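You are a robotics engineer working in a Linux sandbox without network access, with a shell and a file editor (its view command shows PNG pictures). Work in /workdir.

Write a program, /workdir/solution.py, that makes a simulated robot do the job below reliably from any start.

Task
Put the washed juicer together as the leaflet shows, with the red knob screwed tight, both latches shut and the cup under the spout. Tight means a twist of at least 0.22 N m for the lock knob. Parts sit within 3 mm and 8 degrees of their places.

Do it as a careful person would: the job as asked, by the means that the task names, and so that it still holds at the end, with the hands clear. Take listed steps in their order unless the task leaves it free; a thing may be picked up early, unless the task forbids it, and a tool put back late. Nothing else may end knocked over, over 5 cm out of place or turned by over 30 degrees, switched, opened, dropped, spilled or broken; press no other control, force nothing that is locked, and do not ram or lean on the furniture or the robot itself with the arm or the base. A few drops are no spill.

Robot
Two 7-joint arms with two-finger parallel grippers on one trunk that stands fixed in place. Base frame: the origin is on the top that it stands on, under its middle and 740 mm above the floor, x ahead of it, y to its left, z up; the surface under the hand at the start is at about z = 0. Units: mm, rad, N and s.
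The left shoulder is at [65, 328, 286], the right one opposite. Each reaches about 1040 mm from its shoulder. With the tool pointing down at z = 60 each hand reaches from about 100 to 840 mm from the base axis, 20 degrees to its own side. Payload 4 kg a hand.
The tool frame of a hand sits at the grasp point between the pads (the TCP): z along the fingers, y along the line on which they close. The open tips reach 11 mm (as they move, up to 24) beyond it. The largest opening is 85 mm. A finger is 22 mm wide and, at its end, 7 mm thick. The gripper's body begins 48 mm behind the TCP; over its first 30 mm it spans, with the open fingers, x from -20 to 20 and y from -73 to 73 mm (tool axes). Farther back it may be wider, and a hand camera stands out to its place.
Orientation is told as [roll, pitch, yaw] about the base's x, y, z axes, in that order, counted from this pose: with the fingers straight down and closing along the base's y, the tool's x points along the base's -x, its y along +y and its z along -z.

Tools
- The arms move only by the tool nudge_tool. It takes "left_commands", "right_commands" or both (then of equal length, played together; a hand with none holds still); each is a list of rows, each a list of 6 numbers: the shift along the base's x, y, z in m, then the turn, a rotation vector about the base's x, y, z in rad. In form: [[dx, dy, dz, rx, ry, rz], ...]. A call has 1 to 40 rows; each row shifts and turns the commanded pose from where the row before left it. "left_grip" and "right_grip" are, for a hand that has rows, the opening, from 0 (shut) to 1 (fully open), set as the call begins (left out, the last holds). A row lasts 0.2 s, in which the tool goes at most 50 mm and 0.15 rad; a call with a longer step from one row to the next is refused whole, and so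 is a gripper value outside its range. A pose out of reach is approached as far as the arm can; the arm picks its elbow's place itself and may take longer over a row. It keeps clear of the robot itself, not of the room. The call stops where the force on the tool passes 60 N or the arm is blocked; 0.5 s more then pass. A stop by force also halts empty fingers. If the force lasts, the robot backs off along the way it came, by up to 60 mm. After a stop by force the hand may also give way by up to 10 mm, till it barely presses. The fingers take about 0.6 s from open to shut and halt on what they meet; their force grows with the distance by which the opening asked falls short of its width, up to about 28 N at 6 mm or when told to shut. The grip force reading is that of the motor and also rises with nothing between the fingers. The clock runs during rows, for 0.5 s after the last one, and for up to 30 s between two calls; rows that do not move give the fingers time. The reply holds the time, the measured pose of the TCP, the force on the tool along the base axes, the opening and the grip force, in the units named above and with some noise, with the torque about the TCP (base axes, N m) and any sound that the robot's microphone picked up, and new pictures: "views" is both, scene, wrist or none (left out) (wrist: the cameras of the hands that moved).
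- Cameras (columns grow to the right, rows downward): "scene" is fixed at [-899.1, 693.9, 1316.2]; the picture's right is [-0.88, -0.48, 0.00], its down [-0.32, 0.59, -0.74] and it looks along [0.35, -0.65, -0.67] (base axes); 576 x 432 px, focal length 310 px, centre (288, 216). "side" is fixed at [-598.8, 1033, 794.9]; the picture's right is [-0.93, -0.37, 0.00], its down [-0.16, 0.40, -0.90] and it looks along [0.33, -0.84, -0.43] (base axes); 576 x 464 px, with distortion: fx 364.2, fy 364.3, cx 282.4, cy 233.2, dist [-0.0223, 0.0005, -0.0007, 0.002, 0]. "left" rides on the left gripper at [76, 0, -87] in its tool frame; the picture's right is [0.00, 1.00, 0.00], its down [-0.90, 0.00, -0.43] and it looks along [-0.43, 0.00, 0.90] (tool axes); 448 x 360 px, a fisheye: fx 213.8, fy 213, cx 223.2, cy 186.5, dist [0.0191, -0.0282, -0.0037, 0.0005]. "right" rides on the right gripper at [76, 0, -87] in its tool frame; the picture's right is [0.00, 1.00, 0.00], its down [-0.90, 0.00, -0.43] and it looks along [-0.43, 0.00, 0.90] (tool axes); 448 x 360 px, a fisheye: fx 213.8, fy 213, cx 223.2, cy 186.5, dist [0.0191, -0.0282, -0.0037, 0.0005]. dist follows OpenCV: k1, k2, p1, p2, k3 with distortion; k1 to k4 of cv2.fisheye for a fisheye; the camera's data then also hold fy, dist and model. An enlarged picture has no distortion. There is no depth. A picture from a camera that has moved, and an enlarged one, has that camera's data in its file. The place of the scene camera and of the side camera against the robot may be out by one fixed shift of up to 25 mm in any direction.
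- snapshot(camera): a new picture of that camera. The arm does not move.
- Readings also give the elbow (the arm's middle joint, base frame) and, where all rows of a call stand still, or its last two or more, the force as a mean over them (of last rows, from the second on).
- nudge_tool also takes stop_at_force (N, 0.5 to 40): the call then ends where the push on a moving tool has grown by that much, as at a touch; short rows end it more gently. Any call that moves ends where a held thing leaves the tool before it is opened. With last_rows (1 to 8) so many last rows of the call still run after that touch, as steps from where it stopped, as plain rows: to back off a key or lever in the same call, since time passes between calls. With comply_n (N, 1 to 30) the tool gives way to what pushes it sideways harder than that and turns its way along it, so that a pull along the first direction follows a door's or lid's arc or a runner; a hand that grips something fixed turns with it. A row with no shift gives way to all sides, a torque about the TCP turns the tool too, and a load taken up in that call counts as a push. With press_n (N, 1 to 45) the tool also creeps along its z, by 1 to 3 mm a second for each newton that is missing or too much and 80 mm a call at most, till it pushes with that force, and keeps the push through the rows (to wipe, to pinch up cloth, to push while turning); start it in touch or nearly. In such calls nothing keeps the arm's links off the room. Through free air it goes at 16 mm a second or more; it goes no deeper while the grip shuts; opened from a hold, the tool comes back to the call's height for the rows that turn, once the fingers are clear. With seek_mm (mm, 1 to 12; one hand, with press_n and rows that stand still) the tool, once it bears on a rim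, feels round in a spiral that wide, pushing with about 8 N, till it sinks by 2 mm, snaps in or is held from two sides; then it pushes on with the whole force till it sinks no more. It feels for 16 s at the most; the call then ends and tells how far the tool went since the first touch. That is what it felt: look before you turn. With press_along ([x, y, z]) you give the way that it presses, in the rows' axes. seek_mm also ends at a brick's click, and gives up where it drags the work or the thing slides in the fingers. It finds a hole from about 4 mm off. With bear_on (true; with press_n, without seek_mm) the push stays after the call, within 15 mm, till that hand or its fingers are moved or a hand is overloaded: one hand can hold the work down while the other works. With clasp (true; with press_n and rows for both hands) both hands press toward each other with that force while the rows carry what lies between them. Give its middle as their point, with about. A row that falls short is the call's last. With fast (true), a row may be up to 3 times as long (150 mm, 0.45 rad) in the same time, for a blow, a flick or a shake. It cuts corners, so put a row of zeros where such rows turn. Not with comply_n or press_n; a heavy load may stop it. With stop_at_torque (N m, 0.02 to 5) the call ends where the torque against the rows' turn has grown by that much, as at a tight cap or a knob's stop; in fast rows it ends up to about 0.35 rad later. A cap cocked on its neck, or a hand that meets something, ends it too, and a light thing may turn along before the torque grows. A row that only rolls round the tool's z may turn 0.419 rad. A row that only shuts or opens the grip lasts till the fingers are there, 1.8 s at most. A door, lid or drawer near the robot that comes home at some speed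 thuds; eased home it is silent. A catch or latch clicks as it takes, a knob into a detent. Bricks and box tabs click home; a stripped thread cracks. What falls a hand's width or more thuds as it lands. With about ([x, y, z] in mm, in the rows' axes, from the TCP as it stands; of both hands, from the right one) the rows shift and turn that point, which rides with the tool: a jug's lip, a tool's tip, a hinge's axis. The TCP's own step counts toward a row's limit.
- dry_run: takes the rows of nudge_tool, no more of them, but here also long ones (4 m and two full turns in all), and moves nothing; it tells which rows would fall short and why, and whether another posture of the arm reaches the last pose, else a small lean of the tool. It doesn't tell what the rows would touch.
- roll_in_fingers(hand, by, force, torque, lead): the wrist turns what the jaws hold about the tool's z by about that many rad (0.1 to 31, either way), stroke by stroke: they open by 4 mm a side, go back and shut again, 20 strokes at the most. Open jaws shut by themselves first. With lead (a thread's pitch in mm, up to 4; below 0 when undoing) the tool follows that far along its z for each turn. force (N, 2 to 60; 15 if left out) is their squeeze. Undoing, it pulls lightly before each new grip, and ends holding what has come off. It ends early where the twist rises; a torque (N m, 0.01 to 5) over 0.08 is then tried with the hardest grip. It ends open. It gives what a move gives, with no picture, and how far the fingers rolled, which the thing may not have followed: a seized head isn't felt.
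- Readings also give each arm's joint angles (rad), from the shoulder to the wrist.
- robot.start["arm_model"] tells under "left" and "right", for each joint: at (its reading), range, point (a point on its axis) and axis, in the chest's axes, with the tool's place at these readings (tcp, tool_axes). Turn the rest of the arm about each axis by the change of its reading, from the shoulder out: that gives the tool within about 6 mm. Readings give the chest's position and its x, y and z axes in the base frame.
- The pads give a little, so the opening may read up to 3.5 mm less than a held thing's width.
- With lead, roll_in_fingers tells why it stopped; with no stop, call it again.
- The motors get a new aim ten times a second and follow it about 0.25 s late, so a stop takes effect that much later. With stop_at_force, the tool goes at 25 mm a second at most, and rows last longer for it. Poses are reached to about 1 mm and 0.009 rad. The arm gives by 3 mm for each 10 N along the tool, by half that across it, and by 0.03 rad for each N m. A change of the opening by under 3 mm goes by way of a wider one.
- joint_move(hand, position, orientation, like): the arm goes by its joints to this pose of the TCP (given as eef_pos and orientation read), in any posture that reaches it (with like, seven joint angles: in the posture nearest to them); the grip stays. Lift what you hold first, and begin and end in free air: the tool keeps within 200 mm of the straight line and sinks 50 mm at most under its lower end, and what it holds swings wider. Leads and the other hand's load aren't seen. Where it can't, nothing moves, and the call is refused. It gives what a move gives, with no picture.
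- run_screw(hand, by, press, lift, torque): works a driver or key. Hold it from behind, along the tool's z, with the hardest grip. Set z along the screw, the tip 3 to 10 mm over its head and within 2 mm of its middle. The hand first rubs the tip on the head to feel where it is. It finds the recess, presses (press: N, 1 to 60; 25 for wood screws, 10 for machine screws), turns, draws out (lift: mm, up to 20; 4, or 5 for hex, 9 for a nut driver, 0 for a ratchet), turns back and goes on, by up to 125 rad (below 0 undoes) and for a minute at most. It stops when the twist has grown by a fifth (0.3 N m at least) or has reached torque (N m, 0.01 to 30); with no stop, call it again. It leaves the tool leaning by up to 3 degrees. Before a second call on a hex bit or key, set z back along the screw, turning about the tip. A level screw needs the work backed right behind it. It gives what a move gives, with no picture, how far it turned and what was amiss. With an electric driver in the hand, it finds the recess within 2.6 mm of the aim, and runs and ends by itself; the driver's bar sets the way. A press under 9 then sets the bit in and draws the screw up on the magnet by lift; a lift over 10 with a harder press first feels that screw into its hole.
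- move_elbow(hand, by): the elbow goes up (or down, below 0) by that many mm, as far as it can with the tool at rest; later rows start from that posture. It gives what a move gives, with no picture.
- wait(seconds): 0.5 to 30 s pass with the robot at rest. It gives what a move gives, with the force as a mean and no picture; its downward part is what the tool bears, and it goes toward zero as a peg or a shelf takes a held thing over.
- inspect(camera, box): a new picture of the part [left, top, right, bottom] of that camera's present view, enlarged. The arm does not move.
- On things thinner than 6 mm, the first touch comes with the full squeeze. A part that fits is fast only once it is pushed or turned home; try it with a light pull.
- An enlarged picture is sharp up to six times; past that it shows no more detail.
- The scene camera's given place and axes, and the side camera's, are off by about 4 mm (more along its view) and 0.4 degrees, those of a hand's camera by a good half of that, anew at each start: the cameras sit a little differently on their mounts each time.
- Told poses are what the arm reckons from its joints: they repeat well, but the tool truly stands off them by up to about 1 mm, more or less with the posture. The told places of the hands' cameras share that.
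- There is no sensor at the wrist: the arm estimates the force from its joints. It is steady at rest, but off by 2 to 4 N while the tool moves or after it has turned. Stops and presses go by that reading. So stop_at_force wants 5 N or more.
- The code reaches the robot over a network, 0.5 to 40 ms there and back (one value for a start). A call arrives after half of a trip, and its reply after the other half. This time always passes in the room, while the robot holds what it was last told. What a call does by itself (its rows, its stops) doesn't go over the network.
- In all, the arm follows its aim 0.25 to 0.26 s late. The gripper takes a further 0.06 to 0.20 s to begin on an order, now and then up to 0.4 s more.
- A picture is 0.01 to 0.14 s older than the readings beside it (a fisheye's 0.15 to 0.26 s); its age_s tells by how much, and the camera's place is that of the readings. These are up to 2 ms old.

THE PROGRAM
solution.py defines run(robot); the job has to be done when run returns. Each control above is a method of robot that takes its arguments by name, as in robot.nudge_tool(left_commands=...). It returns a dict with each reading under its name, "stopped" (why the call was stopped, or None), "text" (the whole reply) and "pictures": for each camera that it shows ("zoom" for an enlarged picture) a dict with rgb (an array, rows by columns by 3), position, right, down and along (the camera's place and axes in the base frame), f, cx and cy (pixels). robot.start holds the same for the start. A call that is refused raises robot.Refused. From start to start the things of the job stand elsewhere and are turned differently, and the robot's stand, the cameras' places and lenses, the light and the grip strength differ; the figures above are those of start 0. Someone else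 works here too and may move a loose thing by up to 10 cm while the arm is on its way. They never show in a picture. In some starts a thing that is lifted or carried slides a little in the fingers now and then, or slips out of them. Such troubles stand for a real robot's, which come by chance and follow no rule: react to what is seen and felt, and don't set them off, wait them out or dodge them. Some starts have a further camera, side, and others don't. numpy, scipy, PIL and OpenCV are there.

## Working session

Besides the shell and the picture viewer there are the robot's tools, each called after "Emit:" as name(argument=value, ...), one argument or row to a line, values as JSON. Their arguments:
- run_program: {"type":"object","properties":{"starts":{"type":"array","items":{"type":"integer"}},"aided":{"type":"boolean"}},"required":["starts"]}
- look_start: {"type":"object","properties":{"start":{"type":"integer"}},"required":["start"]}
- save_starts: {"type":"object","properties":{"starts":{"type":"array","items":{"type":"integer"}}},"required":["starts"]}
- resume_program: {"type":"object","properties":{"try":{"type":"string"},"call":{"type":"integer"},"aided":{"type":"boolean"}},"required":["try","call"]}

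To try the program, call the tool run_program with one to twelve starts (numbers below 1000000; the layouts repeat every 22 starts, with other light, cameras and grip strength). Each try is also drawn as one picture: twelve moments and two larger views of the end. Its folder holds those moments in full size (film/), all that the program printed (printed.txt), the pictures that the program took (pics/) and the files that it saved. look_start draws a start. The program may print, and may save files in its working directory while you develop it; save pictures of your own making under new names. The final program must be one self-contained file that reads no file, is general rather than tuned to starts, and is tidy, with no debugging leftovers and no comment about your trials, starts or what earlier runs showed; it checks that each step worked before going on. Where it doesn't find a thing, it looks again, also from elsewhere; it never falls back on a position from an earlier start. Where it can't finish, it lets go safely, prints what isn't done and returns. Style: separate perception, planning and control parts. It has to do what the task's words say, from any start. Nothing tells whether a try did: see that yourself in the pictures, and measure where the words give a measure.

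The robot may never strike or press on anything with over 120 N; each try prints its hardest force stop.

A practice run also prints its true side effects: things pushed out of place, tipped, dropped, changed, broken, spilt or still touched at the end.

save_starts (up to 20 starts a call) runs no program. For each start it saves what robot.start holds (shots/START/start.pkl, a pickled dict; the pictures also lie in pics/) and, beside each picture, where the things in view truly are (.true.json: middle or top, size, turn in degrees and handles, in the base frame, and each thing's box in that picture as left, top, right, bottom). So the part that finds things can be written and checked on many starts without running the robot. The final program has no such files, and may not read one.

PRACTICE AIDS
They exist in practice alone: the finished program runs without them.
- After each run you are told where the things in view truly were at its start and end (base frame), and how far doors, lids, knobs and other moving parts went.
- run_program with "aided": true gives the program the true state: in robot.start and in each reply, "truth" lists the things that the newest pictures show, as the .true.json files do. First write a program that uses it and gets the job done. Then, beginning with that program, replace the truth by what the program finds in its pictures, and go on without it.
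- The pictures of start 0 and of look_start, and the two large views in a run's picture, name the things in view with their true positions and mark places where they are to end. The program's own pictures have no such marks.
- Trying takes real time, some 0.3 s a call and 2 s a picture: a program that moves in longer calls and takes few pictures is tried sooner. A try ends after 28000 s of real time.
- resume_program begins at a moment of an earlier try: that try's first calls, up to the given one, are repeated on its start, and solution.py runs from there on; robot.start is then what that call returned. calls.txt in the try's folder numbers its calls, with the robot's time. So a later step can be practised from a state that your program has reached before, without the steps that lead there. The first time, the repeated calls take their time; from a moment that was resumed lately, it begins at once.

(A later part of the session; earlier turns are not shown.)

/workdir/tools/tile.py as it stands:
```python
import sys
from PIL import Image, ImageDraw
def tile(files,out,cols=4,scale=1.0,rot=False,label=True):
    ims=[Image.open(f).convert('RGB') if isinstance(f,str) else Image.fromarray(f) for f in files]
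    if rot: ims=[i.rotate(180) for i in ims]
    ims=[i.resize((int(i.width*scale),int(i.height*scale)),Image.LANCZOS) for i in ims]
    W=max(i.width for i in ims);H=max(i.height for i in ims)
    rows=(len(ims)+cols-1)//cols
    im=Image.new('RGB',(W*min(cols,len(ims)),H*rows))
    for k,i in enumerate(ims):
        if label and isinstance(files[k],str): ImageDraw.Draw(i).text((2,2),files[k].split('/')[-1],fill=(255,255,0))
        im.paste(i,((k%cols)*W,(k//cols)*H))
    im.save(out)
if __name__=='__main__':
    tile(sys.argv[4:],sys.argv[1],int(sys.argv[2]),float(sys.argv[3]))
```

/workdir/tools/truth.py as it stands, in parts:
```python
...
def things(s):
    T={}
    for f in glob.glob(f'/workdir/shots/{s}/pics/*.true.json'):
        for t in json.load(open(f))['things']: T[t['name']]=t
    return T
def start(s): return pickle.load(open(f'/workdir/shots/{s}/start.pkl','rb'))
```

View /workdir/runs/005_start1/film.png

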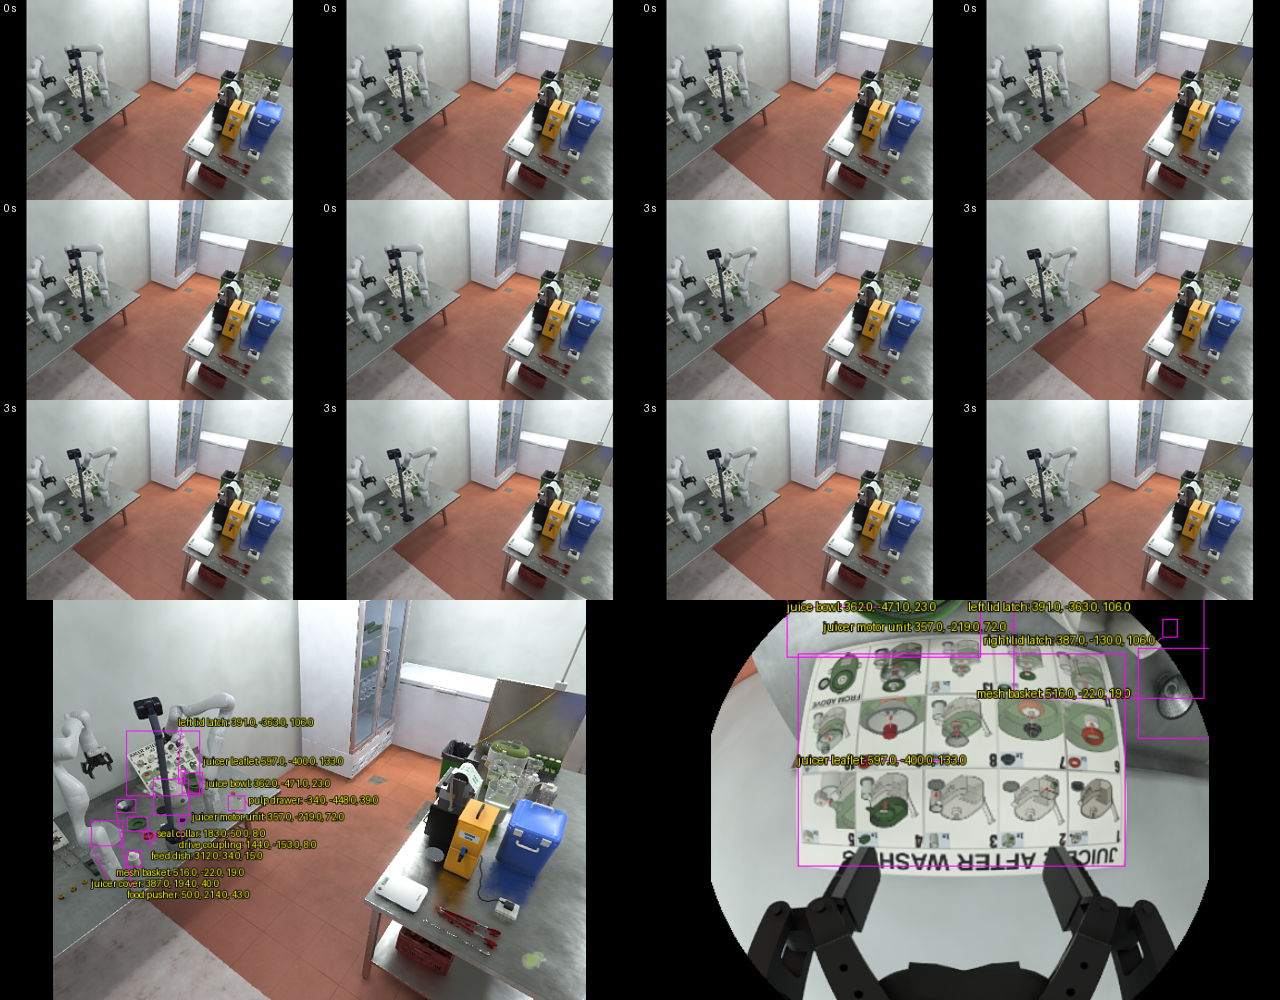

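```bash
cd /workdir; mkdir -p src; cat > src/a_geometry.py <<'E'
import math

import cv2
import numpy as np
from scipy import ndimage, optimize
from scipy.spatial.transform import Rotation

# ======================================================================================
# Geometry: rigid poses as 4 x 4 matrices, in mm and rad
# ======================================================================================

HANDS = ("left", "right")
TOOL_DOWN = np.diag([-1.0, 1.0, -1.0])
UP = np.array([0.0, 0.0, 1.0])


def unit(v):
    v = np.asarray(v, float)
    return v / np.maximum(np.linalg.norm(v, axis=-1, keepdims=True), 1e-12)


def wrap(angle, period=2 * math.pi):
    return (angle + period / 2) % period - period / 2


def rot(vector):
    return Rotation.from_rotvec(vector).as_matrix()


def rotvec(matrix):
    return Rotation.from_matrix(matrix).as_rotvec()


def frame(position=(0, 0, 0), rotation=None):
    pose = np.eye(4)
    pose[:3, 3] = position
    if rotation is not None:
        pose[:3, :3] = rotation
    return pose


def shift(x=0.0, y=0.0, z=0.0):
    return frame((x, y, z))


def turn(x=0.0, y=0.0, z=0.0):
    return frame(rotation=rot((x, y, z)))


def upright(x, y, z=0.0, yaw=0.0):
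    return frame((x, y, z), rot((0, 0, yaw)))


def inverse(pose):
    return frame(-pose[:3, :3].T @ pose[:3, 3], pose[:3, :3].T)


def apply(pose, points):
    return np.asarray(points, float) @ pose[:3, :3].T + pose[:3, 3]


def yaw_of(pose):
    return math.atan2(pose[1, 0] - pose[0, 1], pose[0, 0] + pose[1, 1])


def tilt_of(pose):
    return math.acos(np.clip(pose[2, 2], -1, 1))


def gap(a, b):
    """Distance and angle between two poses."""
    return np.linalg.norm(a[:3, 3] - b[:3, 3]), np.linalg.norm(rotvec(a[:3, :3] @ b[:3, :3].T))


def between(a, b, share):
    spin = rotvec(b[:3, :3] @ a[:3, :3].T)
    return frame(a[:3, 3] + share * (b[:3, 3] - a[:3, 3]), rot(share * spin) @ a[:3, :3])


def tool_frame(position, along, closing):
    """Tool pose whose fingers point `along` and close on the line `closing`."""
    z = unit(along)
    y = unit(np.asarray(closing, float) - z * (z @ closing))
    return frame(position, np.column_stack([np.cross(y, z), y, z]))


def polar(radius, angle, z=0.0):
    angle = np.asarray(angle, float)
    return np.stack(np.broadcast_arrays(radius * np.cos(angle), radius * np.sin(angle), z), -1)
E
cat > tools/dev.py <<'E'
"""dev helpers (exploration only)"""
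import sys; sys.path.insert(0,'/workdir/src')
from a_geometry import *
import pickle
class Kin:
    def __init__(s,start,h):
        m=start['arm_model'][h]; C=frame(start['chest position'],np.array(start['chest axes']).T)
        s.at=np.array(m['at']); s.lim=np.array(m['range']); s.pt=apply(C,m['point']); s.ax=unit(np.array(m['axis'])@C[:3,:3].T)
        U,_,V=np.linalg.svd(np.array(m['tool_axes']).T); s.T0=C@frame(m['tcp'],U@V)
        s.K=np.array([np.cross(np.eye(3),a) for a in s.ax]); 
    def fk(s,q):
        q=np.atleast_2d(q); n=len(q); R=np.tile(np.eye(3),(n,1,1)); t=np.zeros((n,3)); P=[];A=[]
        for i in range(7):
            P.append(R@s.pt[i]+t); A.append(R@s.ax[i]); d=(q[:,i]-s.at[i])[:,None,None]
            Ri=np.eye(3)+np.sin(d)*s.K[i]+(1-np.cos(d))*(s.K[i]@s.K[i])
            R=R@Ri; t=P[-1]-R@s.pt[i]
        T=np.tile(np.eye(4),(n,1,1)); T[:,:3,:3]=R@s.T0[:3,:3]; T[:,:3,3]=R@s.T0[:3,3]+t
        return T,np.stack(P,1),np.stack(A,1)
    def ik(s,T,q,it=60):
        q=np.array(q,float); 
        for _ in range(it):
            F,P,A=s.fk(q)
            e=np.concatenate([(T[...,:3,3]-F[:,:3,3])/300,Rotation.from_matrix(T[...,:3,:3]@F[:,:3,:3].transpose(0,2,1)).as_rotvec()],1)
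            J=np.concatenate([np.cross(A,F[:,None,:3,3]-P)/300,A],2).transpose(0,2,1)
            dq=(J.transpose(0,2,1)@np.linalg.solve(J@J.transpose(0,2,1)+0.003*np.eye(6),e[...,None]))[...,0]
            dq/=np.maximum(1,np.abs(dq).max(1,keepdims=True)/0.4)
            q=np.clip(q+dq,s.lim[:,0]+.05,s.lim[:,1]-.05)
        return q,np.linalg.norm(e,axis=1)<0.004,P
CAM=frame([76,0,-87],np.column_stack([[0,1,0],unit([-.9025,0,-.4307]),unit([-.4307,0,.9025])]))
def project(p,X):
    X=np.asarray(X,float)-p['position']; x,y,z=X@np.array(p['right']),X@np.array(p['down']),X@np.array(p['along'])
    if p.get('model')=='fisheye':
        r=np.hypot(x,y)+1e-9; th=np.arctan2(r,z); k=p['dist']; d=th*(1+k[0]*th**2+k[1]*th**4+k[2]*th**6+k[3]*th**8)/r
        return np.stack([p['f']*x*d+p['cx'],p['fy']*y*d+p['cy']],-1)
    return np.stack([p['f']*x/z+p['cx'],p['f']*y/z+p['cy']],-1)
class Bot:
    def __init__(s,robot,start0=None):
        s.r=robot; s.st=dict(robot.start); s0=start0 or robot.start; s.kin={h:Kin(s0,h) for h in HANDS}; s.truth={}; s.upd(robot.start); s.shots=[]
    def upd(s,r):
        s.st.update(r)
        for t in r.get('truth',[]): s.truth[t['name']]=t
        return r
    def pose(s,h): return frame(s.st[h+'_eef_pos'],Rotation.from_euler('xyz',s.st[h+'_orientation']).as_matrix()@TOOL_DOWN)
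    def q(s,h): return np.array(s.st[h+'_joint angles'])
    def go(s,h,T,step=45,grip=None,pad=0,**k):
        C=s.pose(h); d=T[:3,3]-C[:3,3]; w=rotvec(T[:3,:3]@C[:3,:3].T)
        n=int(min(40-pad,max(1,np.ceil(np.linalg.norm(d)/step),np.ceil(np.linalg.norm(w)/0.14))))
        a={h+'_commands':[list(d/n/1000)+list(w/n)]*n+[[0]*6]*pad}
        if grip is not None: a[h+'_grip']=grip
        return s.upd(s.r.nudge_tool(**a,**k))
    def grip(s,h,g): return s.upd(s.r.nudge_tool(**{h+'_commands':[[0]*6],h+'_grip':g}))
    def jm(s,h,T,like=None):
        a=dict(hand=h,position=list(T[:3,3]),orientation=list(Rotation.from_matrix(T[:3,:3]@TOOL_DOWN.T).as_euler('xyz')))
        if like is not None: a['like']=[float(x) for x in like]
        return s.upd(s.r.joint_move(**a))
    def zoom(s,h,X,rad,tag='',cam=None):
        Cm=s.pose(h)@CAM; p=dict(s.st0pics[h]) if hasattr(s,'st0pics') else dict(f=213.8,fy=213,cx=223.2,cy=186.5,dist=[0.0191,-0.0282,-0.0037,0.0005],model='fisheye')
        p.update(position=Cm[:3,3],right=Cm[:3,0],down=Cm[:3,1],along=Cm[:3,2])
        d=unit(np.array(X)-Cm[:3,3]); a=unit(np.cross(d,Cm[:3,1])); b=np.cross(d,a); an=np.linspace(0,6.28,16)[:,None]
        uv=project(p,np.array(X)+rad*(np.cos(an)*a+np.sin(an)*b))
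        box=[int(max(0,uv[:,0].min())),int(max(0,uv[:,1].min())),int(min(448,uv[:,0].max()+1)),int(min(360,uv[:,1].max()+1))]
        r=s.r.inspect(camera=h,box=box); z=r['pictures']['zoom']; z.update(tag=tag,hand=h,tool=s.pose(h),tools={g:s.pose(g) for g in HANDS},widths={g:s.st[g+'_width'] for g in HANDS},truth=dict(s.truth),box=box); s.shots.append(z); return z
    def snap(s,h,tag=''):
        r=s.upd(s.r.snapshot(camera=h)); z=r['pictures'][h]; z.update(tag=tag,hand=h,truth=dict(s.truth))
        if h in HANDS: z['tool']=s.pose(h)
        s.shots.append(z); return z
    def save(s): pickle.dump(s.shots,open('shots.pkl','wb'))
    def brief(s,h,tag=''):
        print(tag,np.round(s.st[h+'_eef_pos'],1),np.round(s.st[h+'_orientation'],3),'F',s.st[h+'_contact_force'],'T',s.st[h+'_ft_torque'],'w',s.st[h+'_width'],s.st[h+'_grip_force'],s.st.get('stopped'))
def look_pose(X,dist,el,az,up=20,roll=0):
    """camera at azimuth az/elevation el (deg) from X; X appears `up` deg above the axis; fingers above the line of sight"""
    d=np.array([math.cos(math.radians(el))*math.cos(math.radians(az)),math.cos(math.radians(el))*math.sin(math.radians(az)),math.sin(math.radians(el))])
    z=-d; x=np.array([math.sin(math.radians(az)),-math.cos(math.radians(az)),0]); y=np.cross(z,x)
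    return frame(np.array(X)+dist*d,np.column_stack([x,y,z]))@turn(z=math.radians(roll))@turn(x=-math.radians(up))@inverse(CAM)
GP=np.array([[x,y,z] for x in(-15,15) for y in(-55,0,55) for z in(15,-20)]+[[x,y,z] for x in(-40,40) for y in(-73,0,73) for z in(-50,-100,-150,-200,-300)]+[[x,y,z] for x in(60,105) for y in(-30,30) for z in(-70,-130)],float)
def free(T,truth,m=15):
    P=apply(T,GP)
    if P[:,2].min()<m or P[:,0].max()>700: return False
    for t in truth.values():
        if 'size' not in t: continue
        L=apply(inverse(upright(*t['centre'],math.radians(t['yaw']))),P); sz=np.array(t['size'])/2
        if 'motor' in t['name']: sz=sz+[70,0,0]
        if (np.abs(L)<sz+m).all(1).any(): return False
    if (np.hypot(P[:,0],P[:,1])<70).any() or (np.hypot(P[:,0]-60,np.abs(P[:,1])-330)<80).any(): return False
    return True
E
cat > solution.py <<'E'
import sys; sys.path.insert(0,'/workdir/tools')
from dev import *
def run(robot):
    b=Bot(robot); b.st0pics=robot.start['pictures']
    import truth as tr
    b.truth.update(tr.things(21))
    h='right'
    b.jm('left',frame([400,450,420],TOOL_DOWN))
    todo=[('juicer motor unit',150,300),('juice bowl',120,230),('pulp drawer',70,150),('tasting cup',55,140),('lock knob',25,110),('feed dish',65,150),('drive coupling',28,110),('mesh basket',62,150),('juicer cover',125,230),('food pusher',56,140)]
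    for name,rad,dist in todo:
        t=b.truth[name]; X=t['centre']
        for el,n in ((88,1),(55,1),(30,2 if rad>68 else 1)):
            cand=[]
            for az in range(0,360,20):
              for dd in (1,1.3,1.6):
                T=look_pose(X,dist*dd,el,az,up=22)
                if not free(T,b.truth): continue
                q,ok,P=b.kin[h].ik(T,b.q(h)[None],it=40)
                if ok[0] and P[0,3:,2].min()>150: cand.append((np.abs(q[0]-b.q(h)).max()+dd*4,az,T,q[0]))
                break
            cand.sort(key=lambda c:c[0]); used=[]
            for c,az,T,q in cand:
                if len(used)>=n: break
                if any(abs(wrap(az-u,360))<60 for u in used): continue
                try:
                    U=b.pose(h); U[2,3]=max(U[2,3],260); b.go(h,U)
                    U=T.copy(); U[2,3]=max(U[2,3],260); b.jm(h,U,q); b.go(h,T,pad=1)
                except robot.Refused as e:
                    print(name,el,az,str(e)[:80]); continue
                if gap(b.pose(h),T)[0]>20: print(name,el,az,'short'); continue
                b.zoom(h,X,rad,f'{name} {el} {az}'); used.append(az); b.save()
E
```

```text
(no output)
```

Emit:
run_program(
  starts=[21],
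  aided=true,
)

```text
start 21: the program ran to its end; ended at 284 s after 139 calls; force stops 0; side effects: none; picture: runs/007_start21/film.png
truly, at the start (base frame, mm): juicer motor unit middle [395.0, -686.0, 72.0], turned -98.0 degrees; pulp drawer middle [129.0, -1021.0, 39.0], turned -160.0 degrees; juice bowl middle [422.0, -965.0, 23.0], turned -90.0 degrees; seal collar middle [193.0, -389.0, 8.0], turned 69.0 degrees; drive coupling middle [210.0, -558.0, 8.0], turned 83.0 degrees; mesh basket middle [391.0, -466.0, 19.0], turned -7.0 degrees; juicer cover middle [399.0, -289.0, 40.0], turned -79.0 degrees; feed dish middle [167.0, -702.0, 15.0], turned 44.0 degrees; food pusher middle [84.0, -514.0, 43.0], turned 85.0 degrees; spout tip middle [177.0, -321.0, 13.0], turned -16.0 degrees; tasting cup middle [233.0, -887.0, 40.0], turned -147.0 degrees; lock knob middle [154.0, -820.0, 11.0], turned -149.0 degrees; left lid latch middle [383.0, -539.0, 106.0], turned to 30.0 degrees (shut 0.0, open 30.0); cane mill leaflet middle [647.0, 100.0, 133.0], turned -90.0 degrees; cane trough middle [500.0, -50.0, 12.0], turned -90.0 degrees; cane trough middle [395.0, -50.0, 12.0], turned -90.0 degrees
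truly, at the end (base frame, mm): juicer motor unit middle [395.0, -686.0, 72.0], turned -98.0 degrees; pulp drawer middle [129.0, -1021.0, 39.0], turned -160.0 degrees; juice bowl middle [422.0, -965.0, 23.0], turned -90.0 degrees; seal collar middle [193.0, -389.0, 8.0], turned 69.0 degrees; drive coupling middle [210.0, -558.0, 8.0], turned 83.0 degrees; mesh basket middle [391.0, -466.0, 19.0], turned -7.0 degrees; juicer cover middle [399.0, -289.0, 40.0], turned -79.0 degrees; feed dish middle [70.0, -706.0, 15.0], turned 45.0 degrees; food pusher middle [84.0, -514.0, 43.0], turned 85.0 degrees; spout tip middle [177.0, -321.0, 13.0], turned -16.0 degrees; tasting cup middle [233.0, -887.0, 40.0], turned -147.0 degrees; left lid latch middle [383.0, -539.0, 106.0], turned to 30.0 degrees (shut 0.0, open 30.0); gear guard middle [510.0, 436.0, 82.0], turned -90.0 degrees; right lid latch middle [352.0, -770.0, 106.0], turned to 30.0 degrees (shut 0.0, open 30.0); plain roller middle [439.0, 623.0, 34.0], turned -90.0 degrees; fibre sieve middle [315.0, 543.0, 17.0], turned -90.0 degrees
truly, parts that move: left lid latch turns from 0 (shut) to 30 (open) degrees: 30 at the start, 30 to 30 on the way, 30 at the end; right lid latch turns from 0 (shut) to 30 (open) degrees: 30 at the start, 30 to 30 on the way, 30 at the end
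drive coupling 55 200 it found no way there; nothing moved
```

```bash
cd /workdir; cat > tools/show.py <<'E'
import pickle,sys,numpy as np,cv2
sys.path.insert(0,'/workdir/tools')
from tile import tile
def load(run):
    import glob
    return pickle.load(open(glob.glob(f'/workdir/runs/{run}*/shots.pkl')[0],'rb'))
def lab(s,i,im=None):
    im=(s['rgb'] if im is None else im).copy(); cv2.putText(im,f"{i} {s.get('tag','')}",(3,12),0,0.45,(255,255,0),1); return im
if __name__=='__main__':
    S=load(sys.argv[1]); idx=eval(sys.argv[4]) if len(sys.argv)>4 else range(len(S))
    print(len(S))
    tile([lab(S[i],i) for i in idx if i<len(S)],'/workdir/view/a.png',int(sys.argv[2]),float(sys.argv[3]))
E
python3 tools/show.py 007 4 1 "range(16)"
```

```text
34
```

View /workdir/view/a.png

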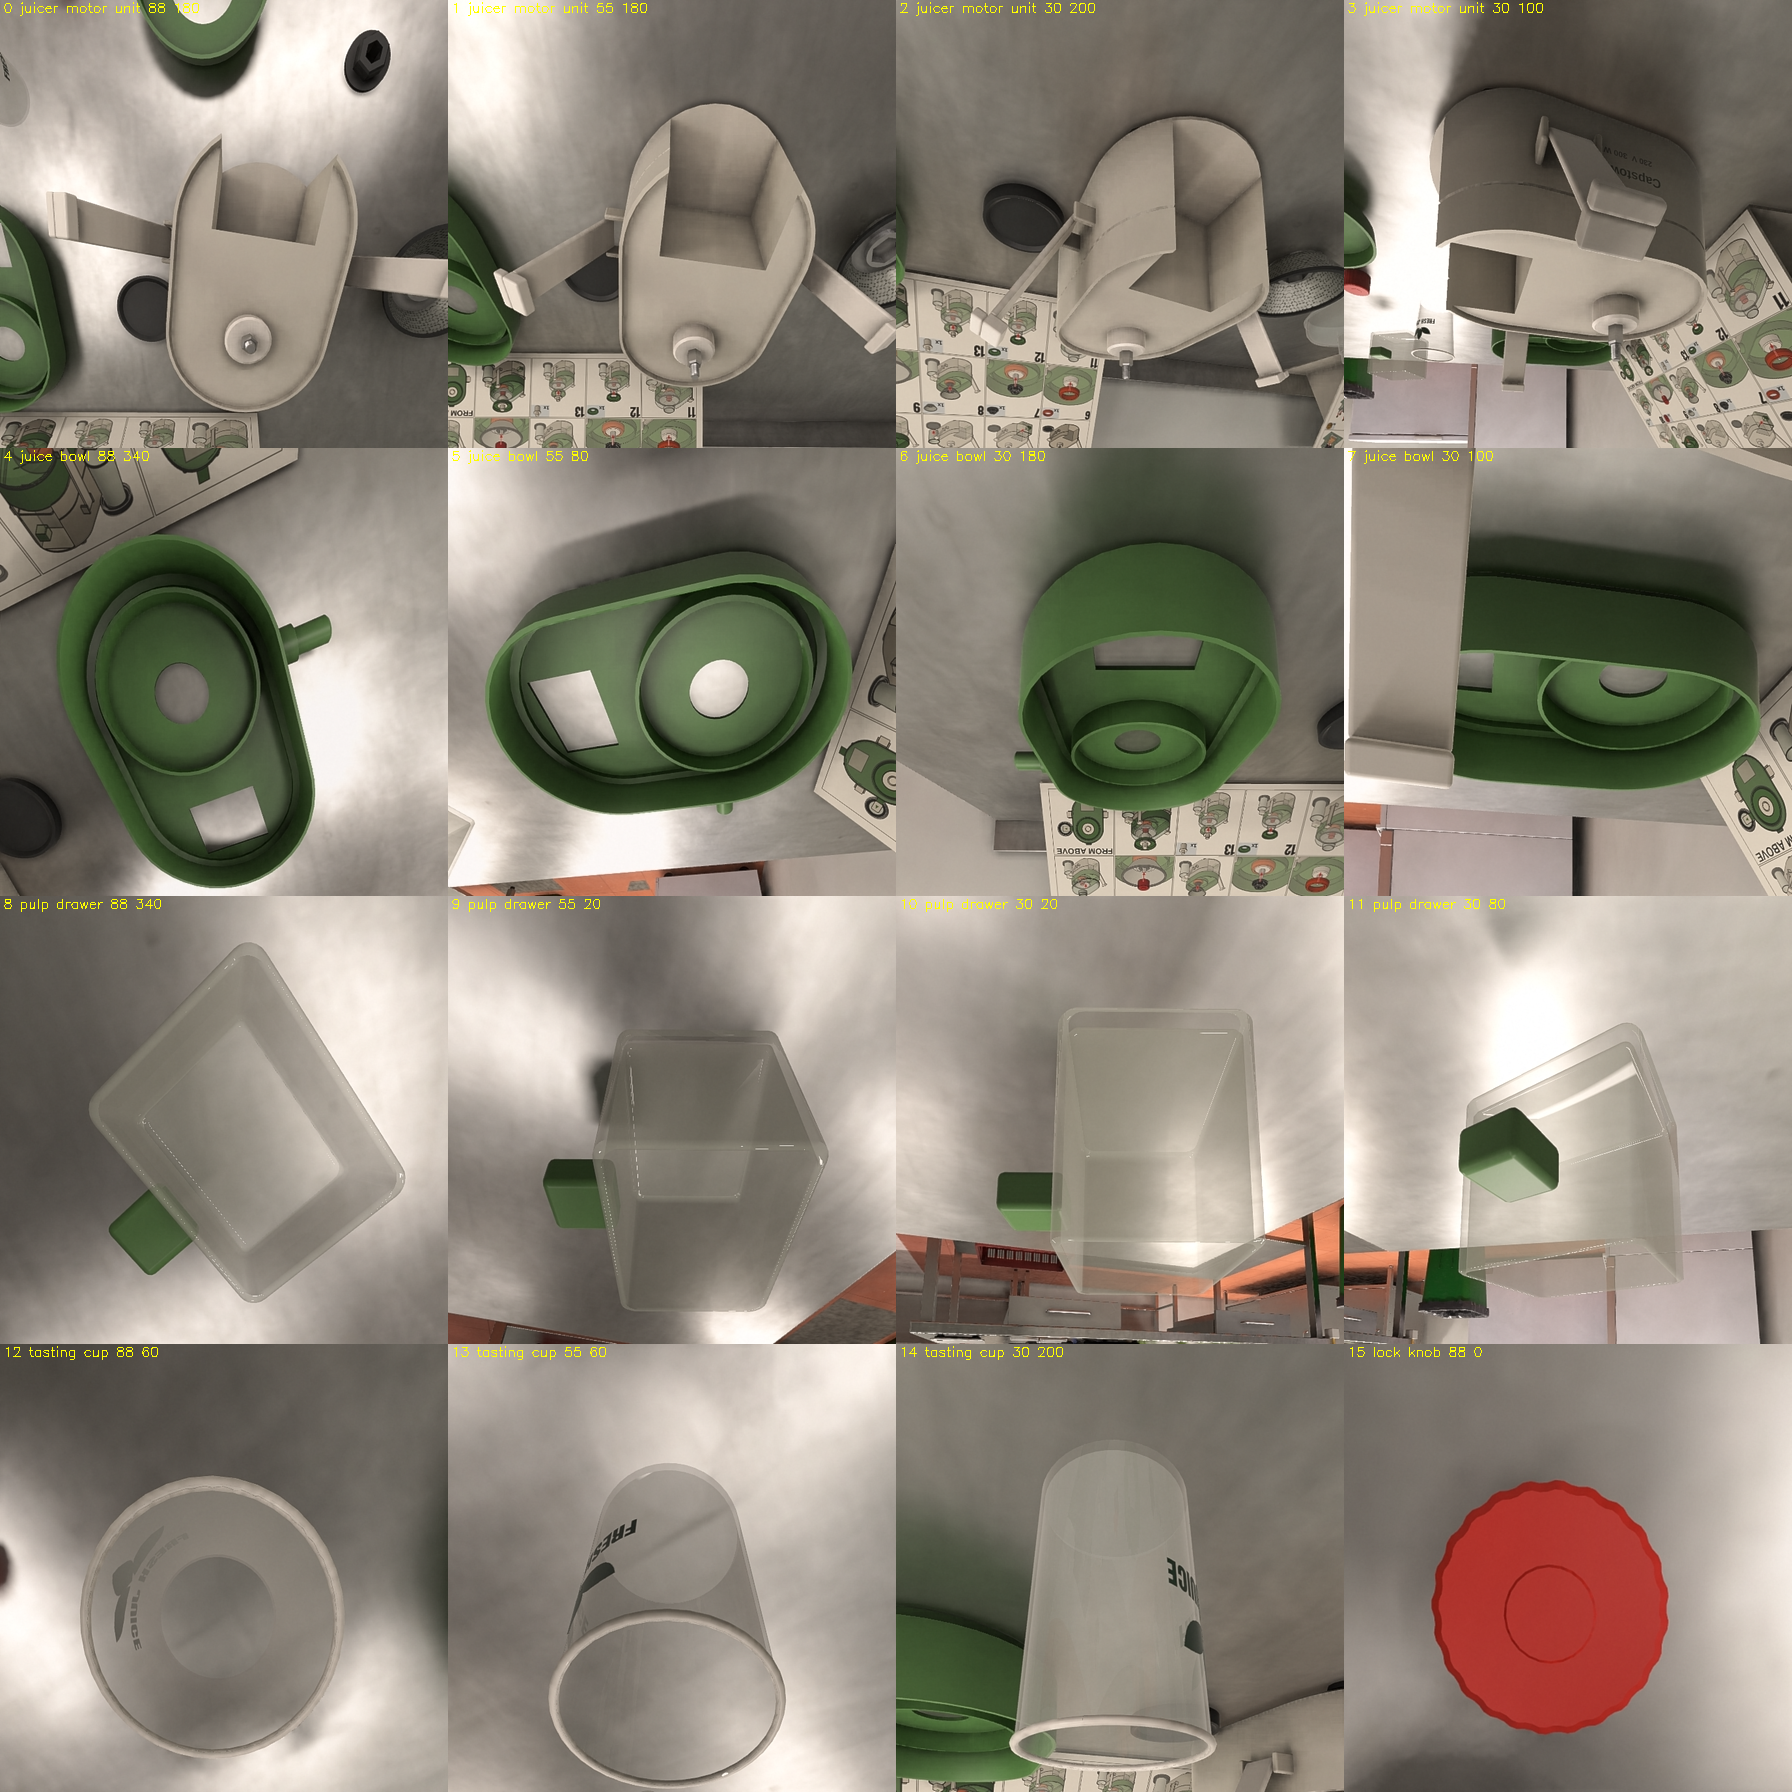

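```bash
cd /workdir; python3 tools/show.py 007 4 0.9 "[16,17,18,20,21,22,23,24,25,26,27,28,29,30,31,33]"
```

```text
34
```

View /workdir/view/a.png

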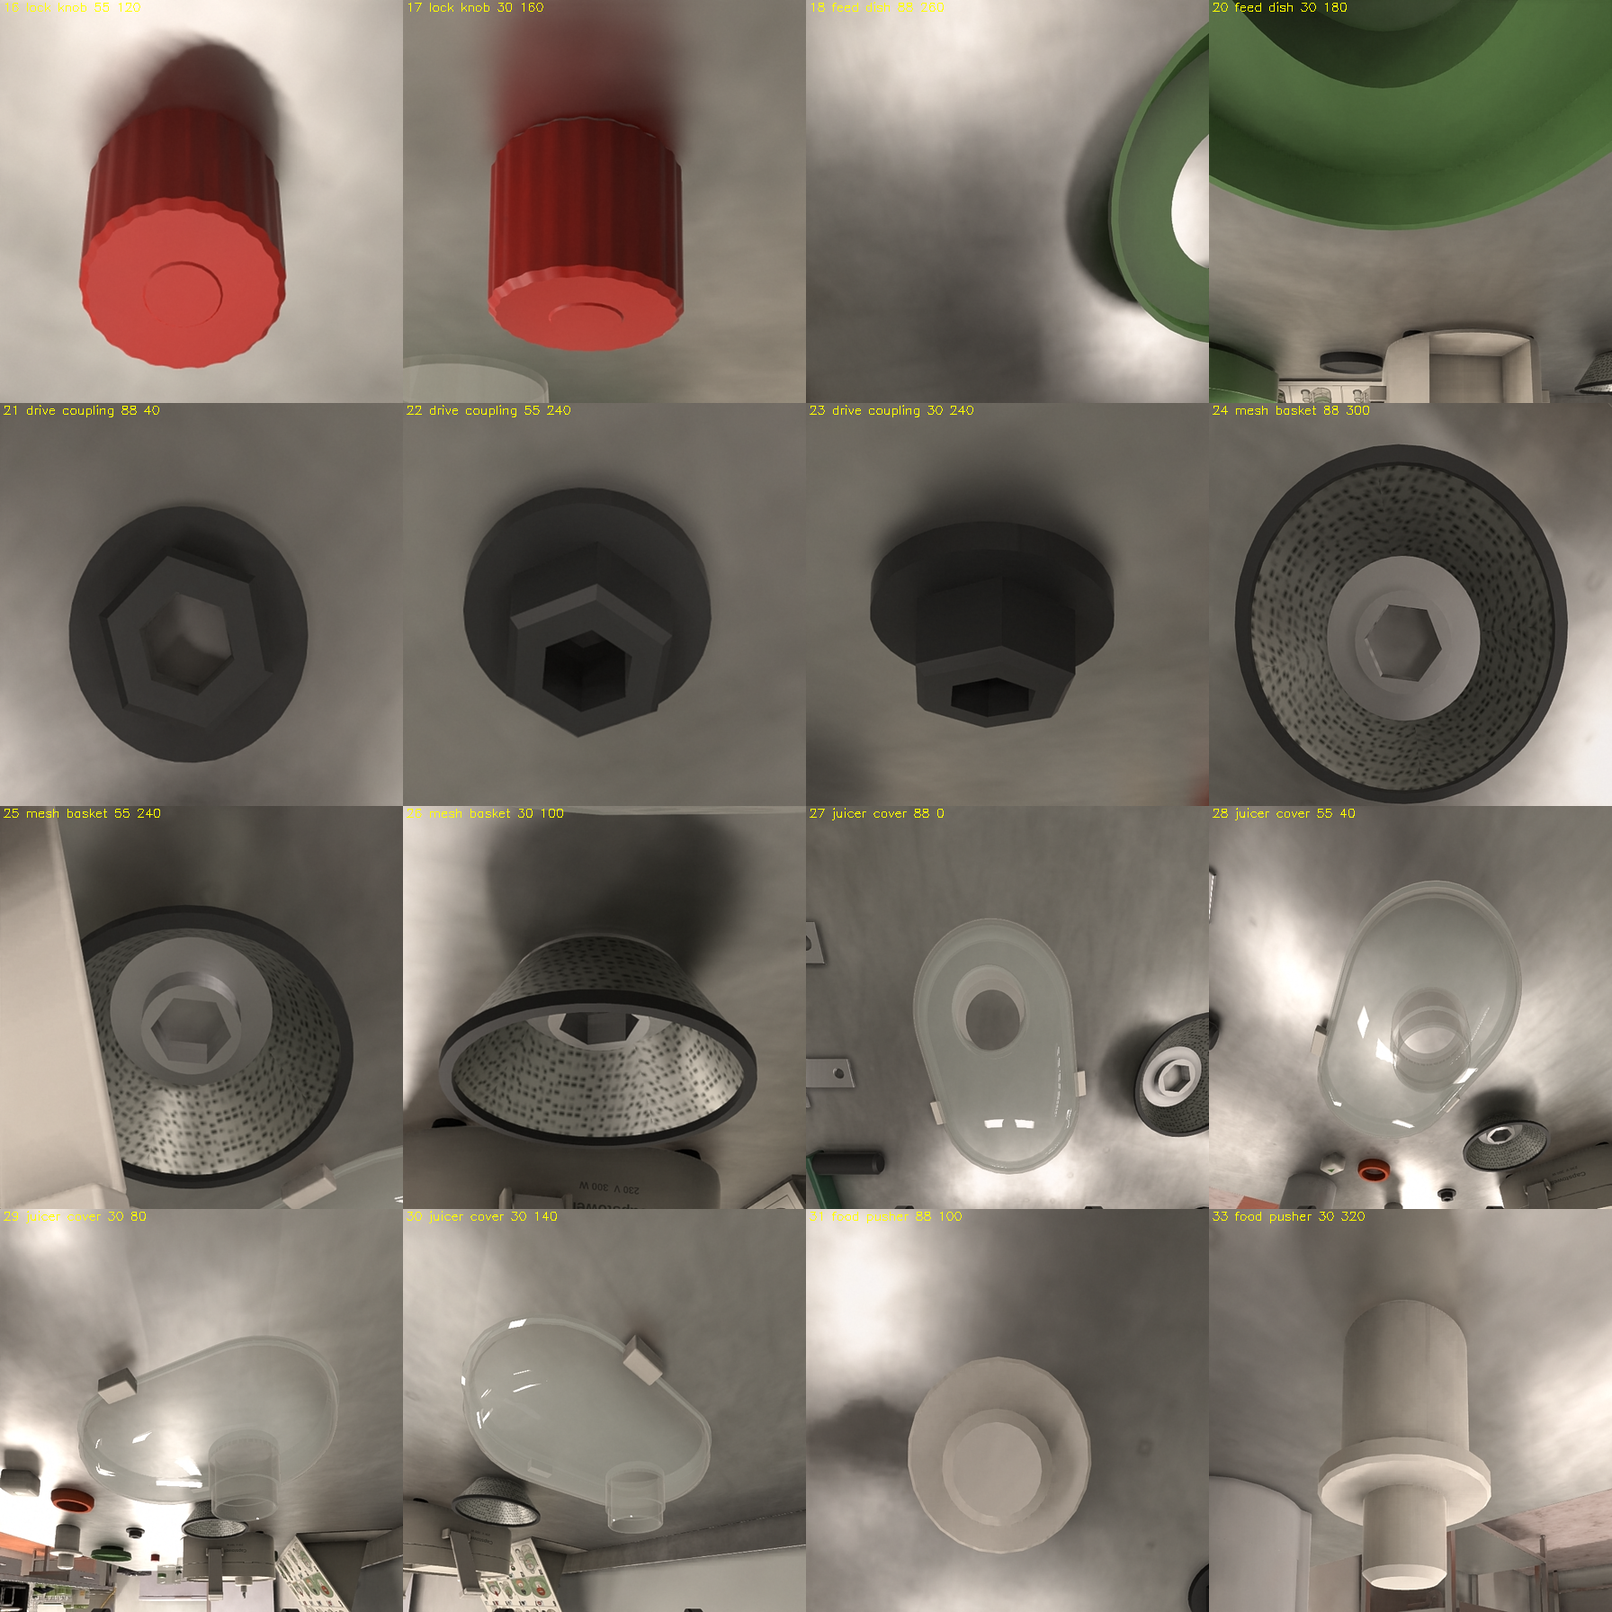

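```bash
cd /workdir
cat > solution.py <<'E'
import sys,time; sys.path.insert(0,'/workdir/tools')
from dev import *
def views(b,robot,h,todo):
    for name,rad,dist,els,off in todo:
        for el,n in els:
            cand=[]
            t=b.truth[name]; X=apply(upright(*t['centre'],math.radians(t['yaw'])),off)
            for az in range(0,360,20):
              for dd in (1,1.3,1.6):
                T=look_pose(X,dist*dd,el,az,up=15)
                if not free(T,b.truth): continue
                q,ok,P=b.kin[h].ik(T,b.q(h)[None],it=40)
                if ok[0] and P[0,3:,2].min()>130: cand.append((np.abs(q[0]-b.q(h)).max()+dd*4,az,T,q[0]))
                break
            cand.sort(key=lambda c:c[0]); used=[]
            for c,az,T,q in cand:
                if len(used)>=n: break
                if any(abs(wrap(az-u,360))<70 for u in used): continue
                try:
                    U=b.pose(h); U[2,3]=max(U[2,3],260); b.go(h,U)
                    U=T.copy(); U[2,3]=max(U[2,3],260); b.jm(h,U,q); b.go(h,T,pad=1)
                except robot.Refused as e:
                    continue
                if gap(b.pose(h),T)[0]>20: continue
                b.zoom(h,X,rad,f'{name} {el} {az}'); used.append(az); b.save()
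def run(robot):
    b=Bot(robot); b.st0pics=robot.start['pictures']
    import truth as tr
    s=[s for s in range(22) if tr.things(s)['juicer motor unit']['centre']==b.truth['juicer motor unit']['centre']][0]
    b.truth.update(tr.things(s)); t0=time.time()
    if s==9:
        G=frame([400,-130,380],TOOL_DOWN@rot([0,0,math.pi/2]))
        b.jm('left',frame([400,350,420],TOOL_DOWN)); b.jm('right',G)
        X=G[:3,3]+[0,0,60]
        b.jm('left',look_pose(X,260,0,90,up=12))
        for g in (1,0.7,0.4,0.15,0):
            b.grip('right',g); b.zoom('left',X,110,f'grip {g}'); b.zoom('right',b.pose('right')[:3,3],65,f'own {g}')
        for a in (math.pi/2,math.pi):
            b.go('right',G@turn(z=-a),pad=1); b.zoom('left',X,130,f'side {a:.1f}')
            b.zoom('left',X+[0,0,110],130,f'side {a:.1f}')
        b.grip('right',1);b.zoom('left',X,110,f'back open')
        b.save()
        for d in (0,0,0.3,0.3,0.3,1,1,-1,-0.3,-0.3,-0.3,0,10,-10,0):
            b.upd(robot.nudge_tool(right_commands=[[d/1000,0,0,0,0,0]])); print(d,b.st['clock'],b.st['right_eef_pos'],b.st['right_orientation'])
        b.snap('left')
        for c in ('side','scene'):
            r=robot.inspect(camera=c,box=[0,0,330,400]); b.shots.append(r['pictures']['zoom'])
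        b.save()
    else:
        b.jm('right',frame([350,-600,420],TOOL_DOWN))
        E=((88,1),(50,1),(22,1))
        views(b,robot,'left',[('spout tip',28,110,((88,1),(50,2),(20,4)),(0,0,0)),('seal collar',36,110,E,(0,0,0)),('feed dish',68,170,E,(0,0,0)),('juicer cover',45,130,((88,1),(50,1),(15,1)),(0,40,15))])
    print('real',time.time()-t0,t0%10000)
E
```

```text
(no output)
```

Emit:
run_program(
  starts=[9,14],
  aided=true,
)

```text
start 9: the program ran to its end; ended at 45 s after 44 calls; force stops 0; side effects: none; picture: runs/008_start9/film.png
truly, at the start (base frame, mm): juicer motor unit middle [315.0, -179.0, 72.0], turned -93.0 degrees; pulp drawer middle [142.0, -426.0, 39.0], turned -179.0 degrees; juice bowl middle [343.0, -582.0, 23.0], turned 175.0 degrees; seal collar middle [304.0, 48.0, 8.0], turned 155.0 degrees; drive coupling middle [190.0, 46.0, 8.0], turned -155.0 degrees; mesh basket middle [453.0, 16.0, 19.0], turned 177.0 degrees; juicer cover middle [397.0, 192.0, 40.0], turned -90.0 degrees; feed dish middle [52.0, -175.0, 15.0], turned 100.0 degrees; food pusher middle [133.0, 208.0, 43.0], turned -179.0 degrees; spout tip middle [210.0, 128.0, 13.0], turned 109.0 degrees; tasting cup middle [89.0, -558.0, 40.0], turned 78.0 degrees; lock knob middle [170.0, -517.0, 11.0], turned 24.0 degrees; left lid latch middle [290.0, -33.0, 106.0], turned to 30.0 degrees (shut 0.0, open 30.0); right lid latch middle [280.0, -266.0, 106.0], turned to 30.0 degrees (shut 0.0, open 30.0); crank middle [200.0, 344.0, 13.0], turned -90.0 degrees; cane trough middle [345.0, 400.0, 12.0], turned -90.0 degrees
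truly, at the end (base frame, mm): juicer motor unit middle [315.0, -179.0, 72.0], turned -93.0 degrees; pulp drawer middle [142.0, -426.0, 39.0], turned -179.0 degrees; juice bowl middle [343.0, -582.0, 23.0], turned 175.0 degrees; seal collar middle [304.0, 48.0, 8.0], turned 155.0 degrees; drive coupling middle [190.0, 46.0, 8.0], turned -155.0 degrees; mesh basket middle [453.0, 16.0, 19.0], turned 177.0 degrees; juicer cover middle [397.0, 192.0, 40.0], turned -90.0 degrees; feed dish middle [52.0, -175.0, 15.0], turned 100.0 degrees; food pusher middle [133.0, 208.0, 43.0], turned -179.0 degrees; spout tip middle [210.0, 128.0, 13.0], turned 109.0 degrees; tasting cup middle [89.0, -558.0, 40.0], turned 78.0 degrees; lock knob middle [170.0, -517.0, 11.0], turned 24.0 degrees; left lid latch middle [290.0, -33.0, 106.0], turned to 30.0 degrees (shut 0.0, open 30.0); right lid latch middle [280.0, -266.0, 106.0], turned to 30.0 degrees (shut 0.0, open 30.0)
truly, parts that move: left lid latch turns from 0 (shut) to 30 (open) degrees: 30 at the start, 30 to 30 on the way, 30 at the end; right lid latch turns from 0 (shut) to 30 (open) degrees: 30 at the start, 30 to 30 on the way, 30 at the end
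0 35.2 [399.2, -130.0, 379.3] [-0.003, -0.007, 1.433]
0 36.0 [399.2, -130.0, 379.3] [-0.003, -0.007, 1.433]
0.3 36.6 [399.2, -130.0, 379.3] [-0.003, -0.007, 1.433]
0.3 37.4 [399.2, -130.0, 379.3] [-0.003, -0.007, 1.433]
0.3 38.1 [400.3, -129.5, 379.5] [-0.003, -0.007, 1.433]
1 38.8 [400.2, -129.6, 379.4] [-0.003, -0.007, 1.433]
1 39.6 [400.9, -129.4, 379.2] [-0.003, -0.007, 1.433]
-1 40.5 [400.5, -129.6, 378.9] [-0.003, -0.007, 1.433]
-0.3 41.2 [400.5, -129.6, 378.8] [-0.003, -0.007, 1.433]
-0.3 41.9 [400.5, -129.6, 378.8] [-0.003, -0.007, 1.433]
-0.3 42.6 [399.7, -129.9, 378.8] [-0.003, -0.007, 1.433]
0 43.3 [399.8, -129.8, 378.9] [-0.003, -0.007, 1.433]
10 44.0 [401.5, -129.0, 378.9] [-0.003, -0.007, 1.433]
-10 44.7 [391.8, -129.8, 378.4] [-0.005, -0.007, 1.433]
0 45.4 [391.9, -129.7, 378.2] [-0.003, -0.007, 1.433]
real 72.813880443573 2274.084167957306

start 14: the program ran to its end; ended at 91 s after 45 calls; force stops 0; side effects: none; picture: runs/008_start14/film.png
truly, at the start (base frame, mm): juicer motor unit middle [379.0, -217.0, 72.0], turned -89.0 degrees; pulp drawer middle [83.0, -533.0, 39.0], turned 57.0 degrees; juice bowl middle [350.0, -475.0, 23.0], turned -87.0 degrees; seal collar middle [122.0, 121.0, 8.0], turned -79.0 degrees; drive coupling middle [90.0, -56.0, 8.0], turned 88.0 degrees; mesh basket middle [584.0, -4.0, 19.0], turned -108.0 degrees; juicer cover middle [401.0, 207.0, 40.0], turned -73.0 degrees; feed dish middle [359.0, 4.0, 15.0], turned -94.0 degrees; food pusher middle [217.0, 286.0, 43.0], turned 88.0 degrees; spout tip middle [248.0, 71.0, 13.0], turned 1.0 degrees; tasting cup middle [195.0, -140.0, 40.0], turned -83.0 degrees; lock knob middle [212.0, -347.0, 11.0], turned -69.0 degrees; left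 lid latch middle [345.0, -74.0, 106.0], turned to 30.0 degrees (shut 0.0, open 30.0); right lid latch middle [349.0, -307.0, 106.0], turned to 30.0 degrees (shut 0.0, open 30.0); juicer leaflet middle [647.0, -328.0, 133.0], turned -90.0 degrees
truly, at the end (base frame, mm): juicer motor unit middle [379.0, -217.0, 72.0], turned -89.0 degrees; pulp drawer middle [83.0, -533.0, 39.0], turned 57.0 degrees; juice bowl middle [350.0, -475.0, 23.0], turned -87.0 degrees; seal collar middle [122.0, 121.0, 8.0], turned -79.0 degrees; drive coupling middle [90.0, -56.0, 8.0], turned 88.0 degrees; mesh basket middle [584.0, -4.0, 19.0], turned -108.0 degrees; juicer cover middle [401.0, 207.0, 40.0], turned -73.0 degrees; feed dish middle [359.0, 4.0, 15.0], turned -94.0 degrees; food pusher middle [217.0, 286.0, 43.0], turned 88.0 degrees; spout tip middle [248.0, 71.0, 13.0], turned 1.0 degrees; tasting cup middle [195.0, -140.0, 40.0], turned -83.0 degrees; lock knob middle [212.0, -347.0, 11.0], turned -69.0 degrees; cane trough middle [395.0, 450.0, 12.0], turned -90.0 degrees; cane trough middle [500.0, 450.0, 12.0], turned -90.0 degrees; crank middle [250.0, 394.0, 13.0], turned -90.0 degrees; left lid latch middle [345.0, -74.0, 106.0], turned to 30.0 degrees (shut 0.0, open 30.0)
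truly, parts that move: left lid latch turns from 0 (shut) to 30 (open) degrees: 30 at the start, 30 to 30 on the way, 30 at the end; right lid latch turns from 0 (shut) to 30 (open) degrees: 30 at the start, 30 to 30 on the way, 30 at the end
real 126.01196789741516 2274.085611343384
```

```bash
cd /workdir; python3 tools/show.py 008_start9 4 0.9 "[0,2,4,8,1,5,9,14,10,11,12,13,15,16,17]"; cp view/a.png view/b.png;  python3 tools/show.py 008_start14 4 0.9
```

```text
18
11
```

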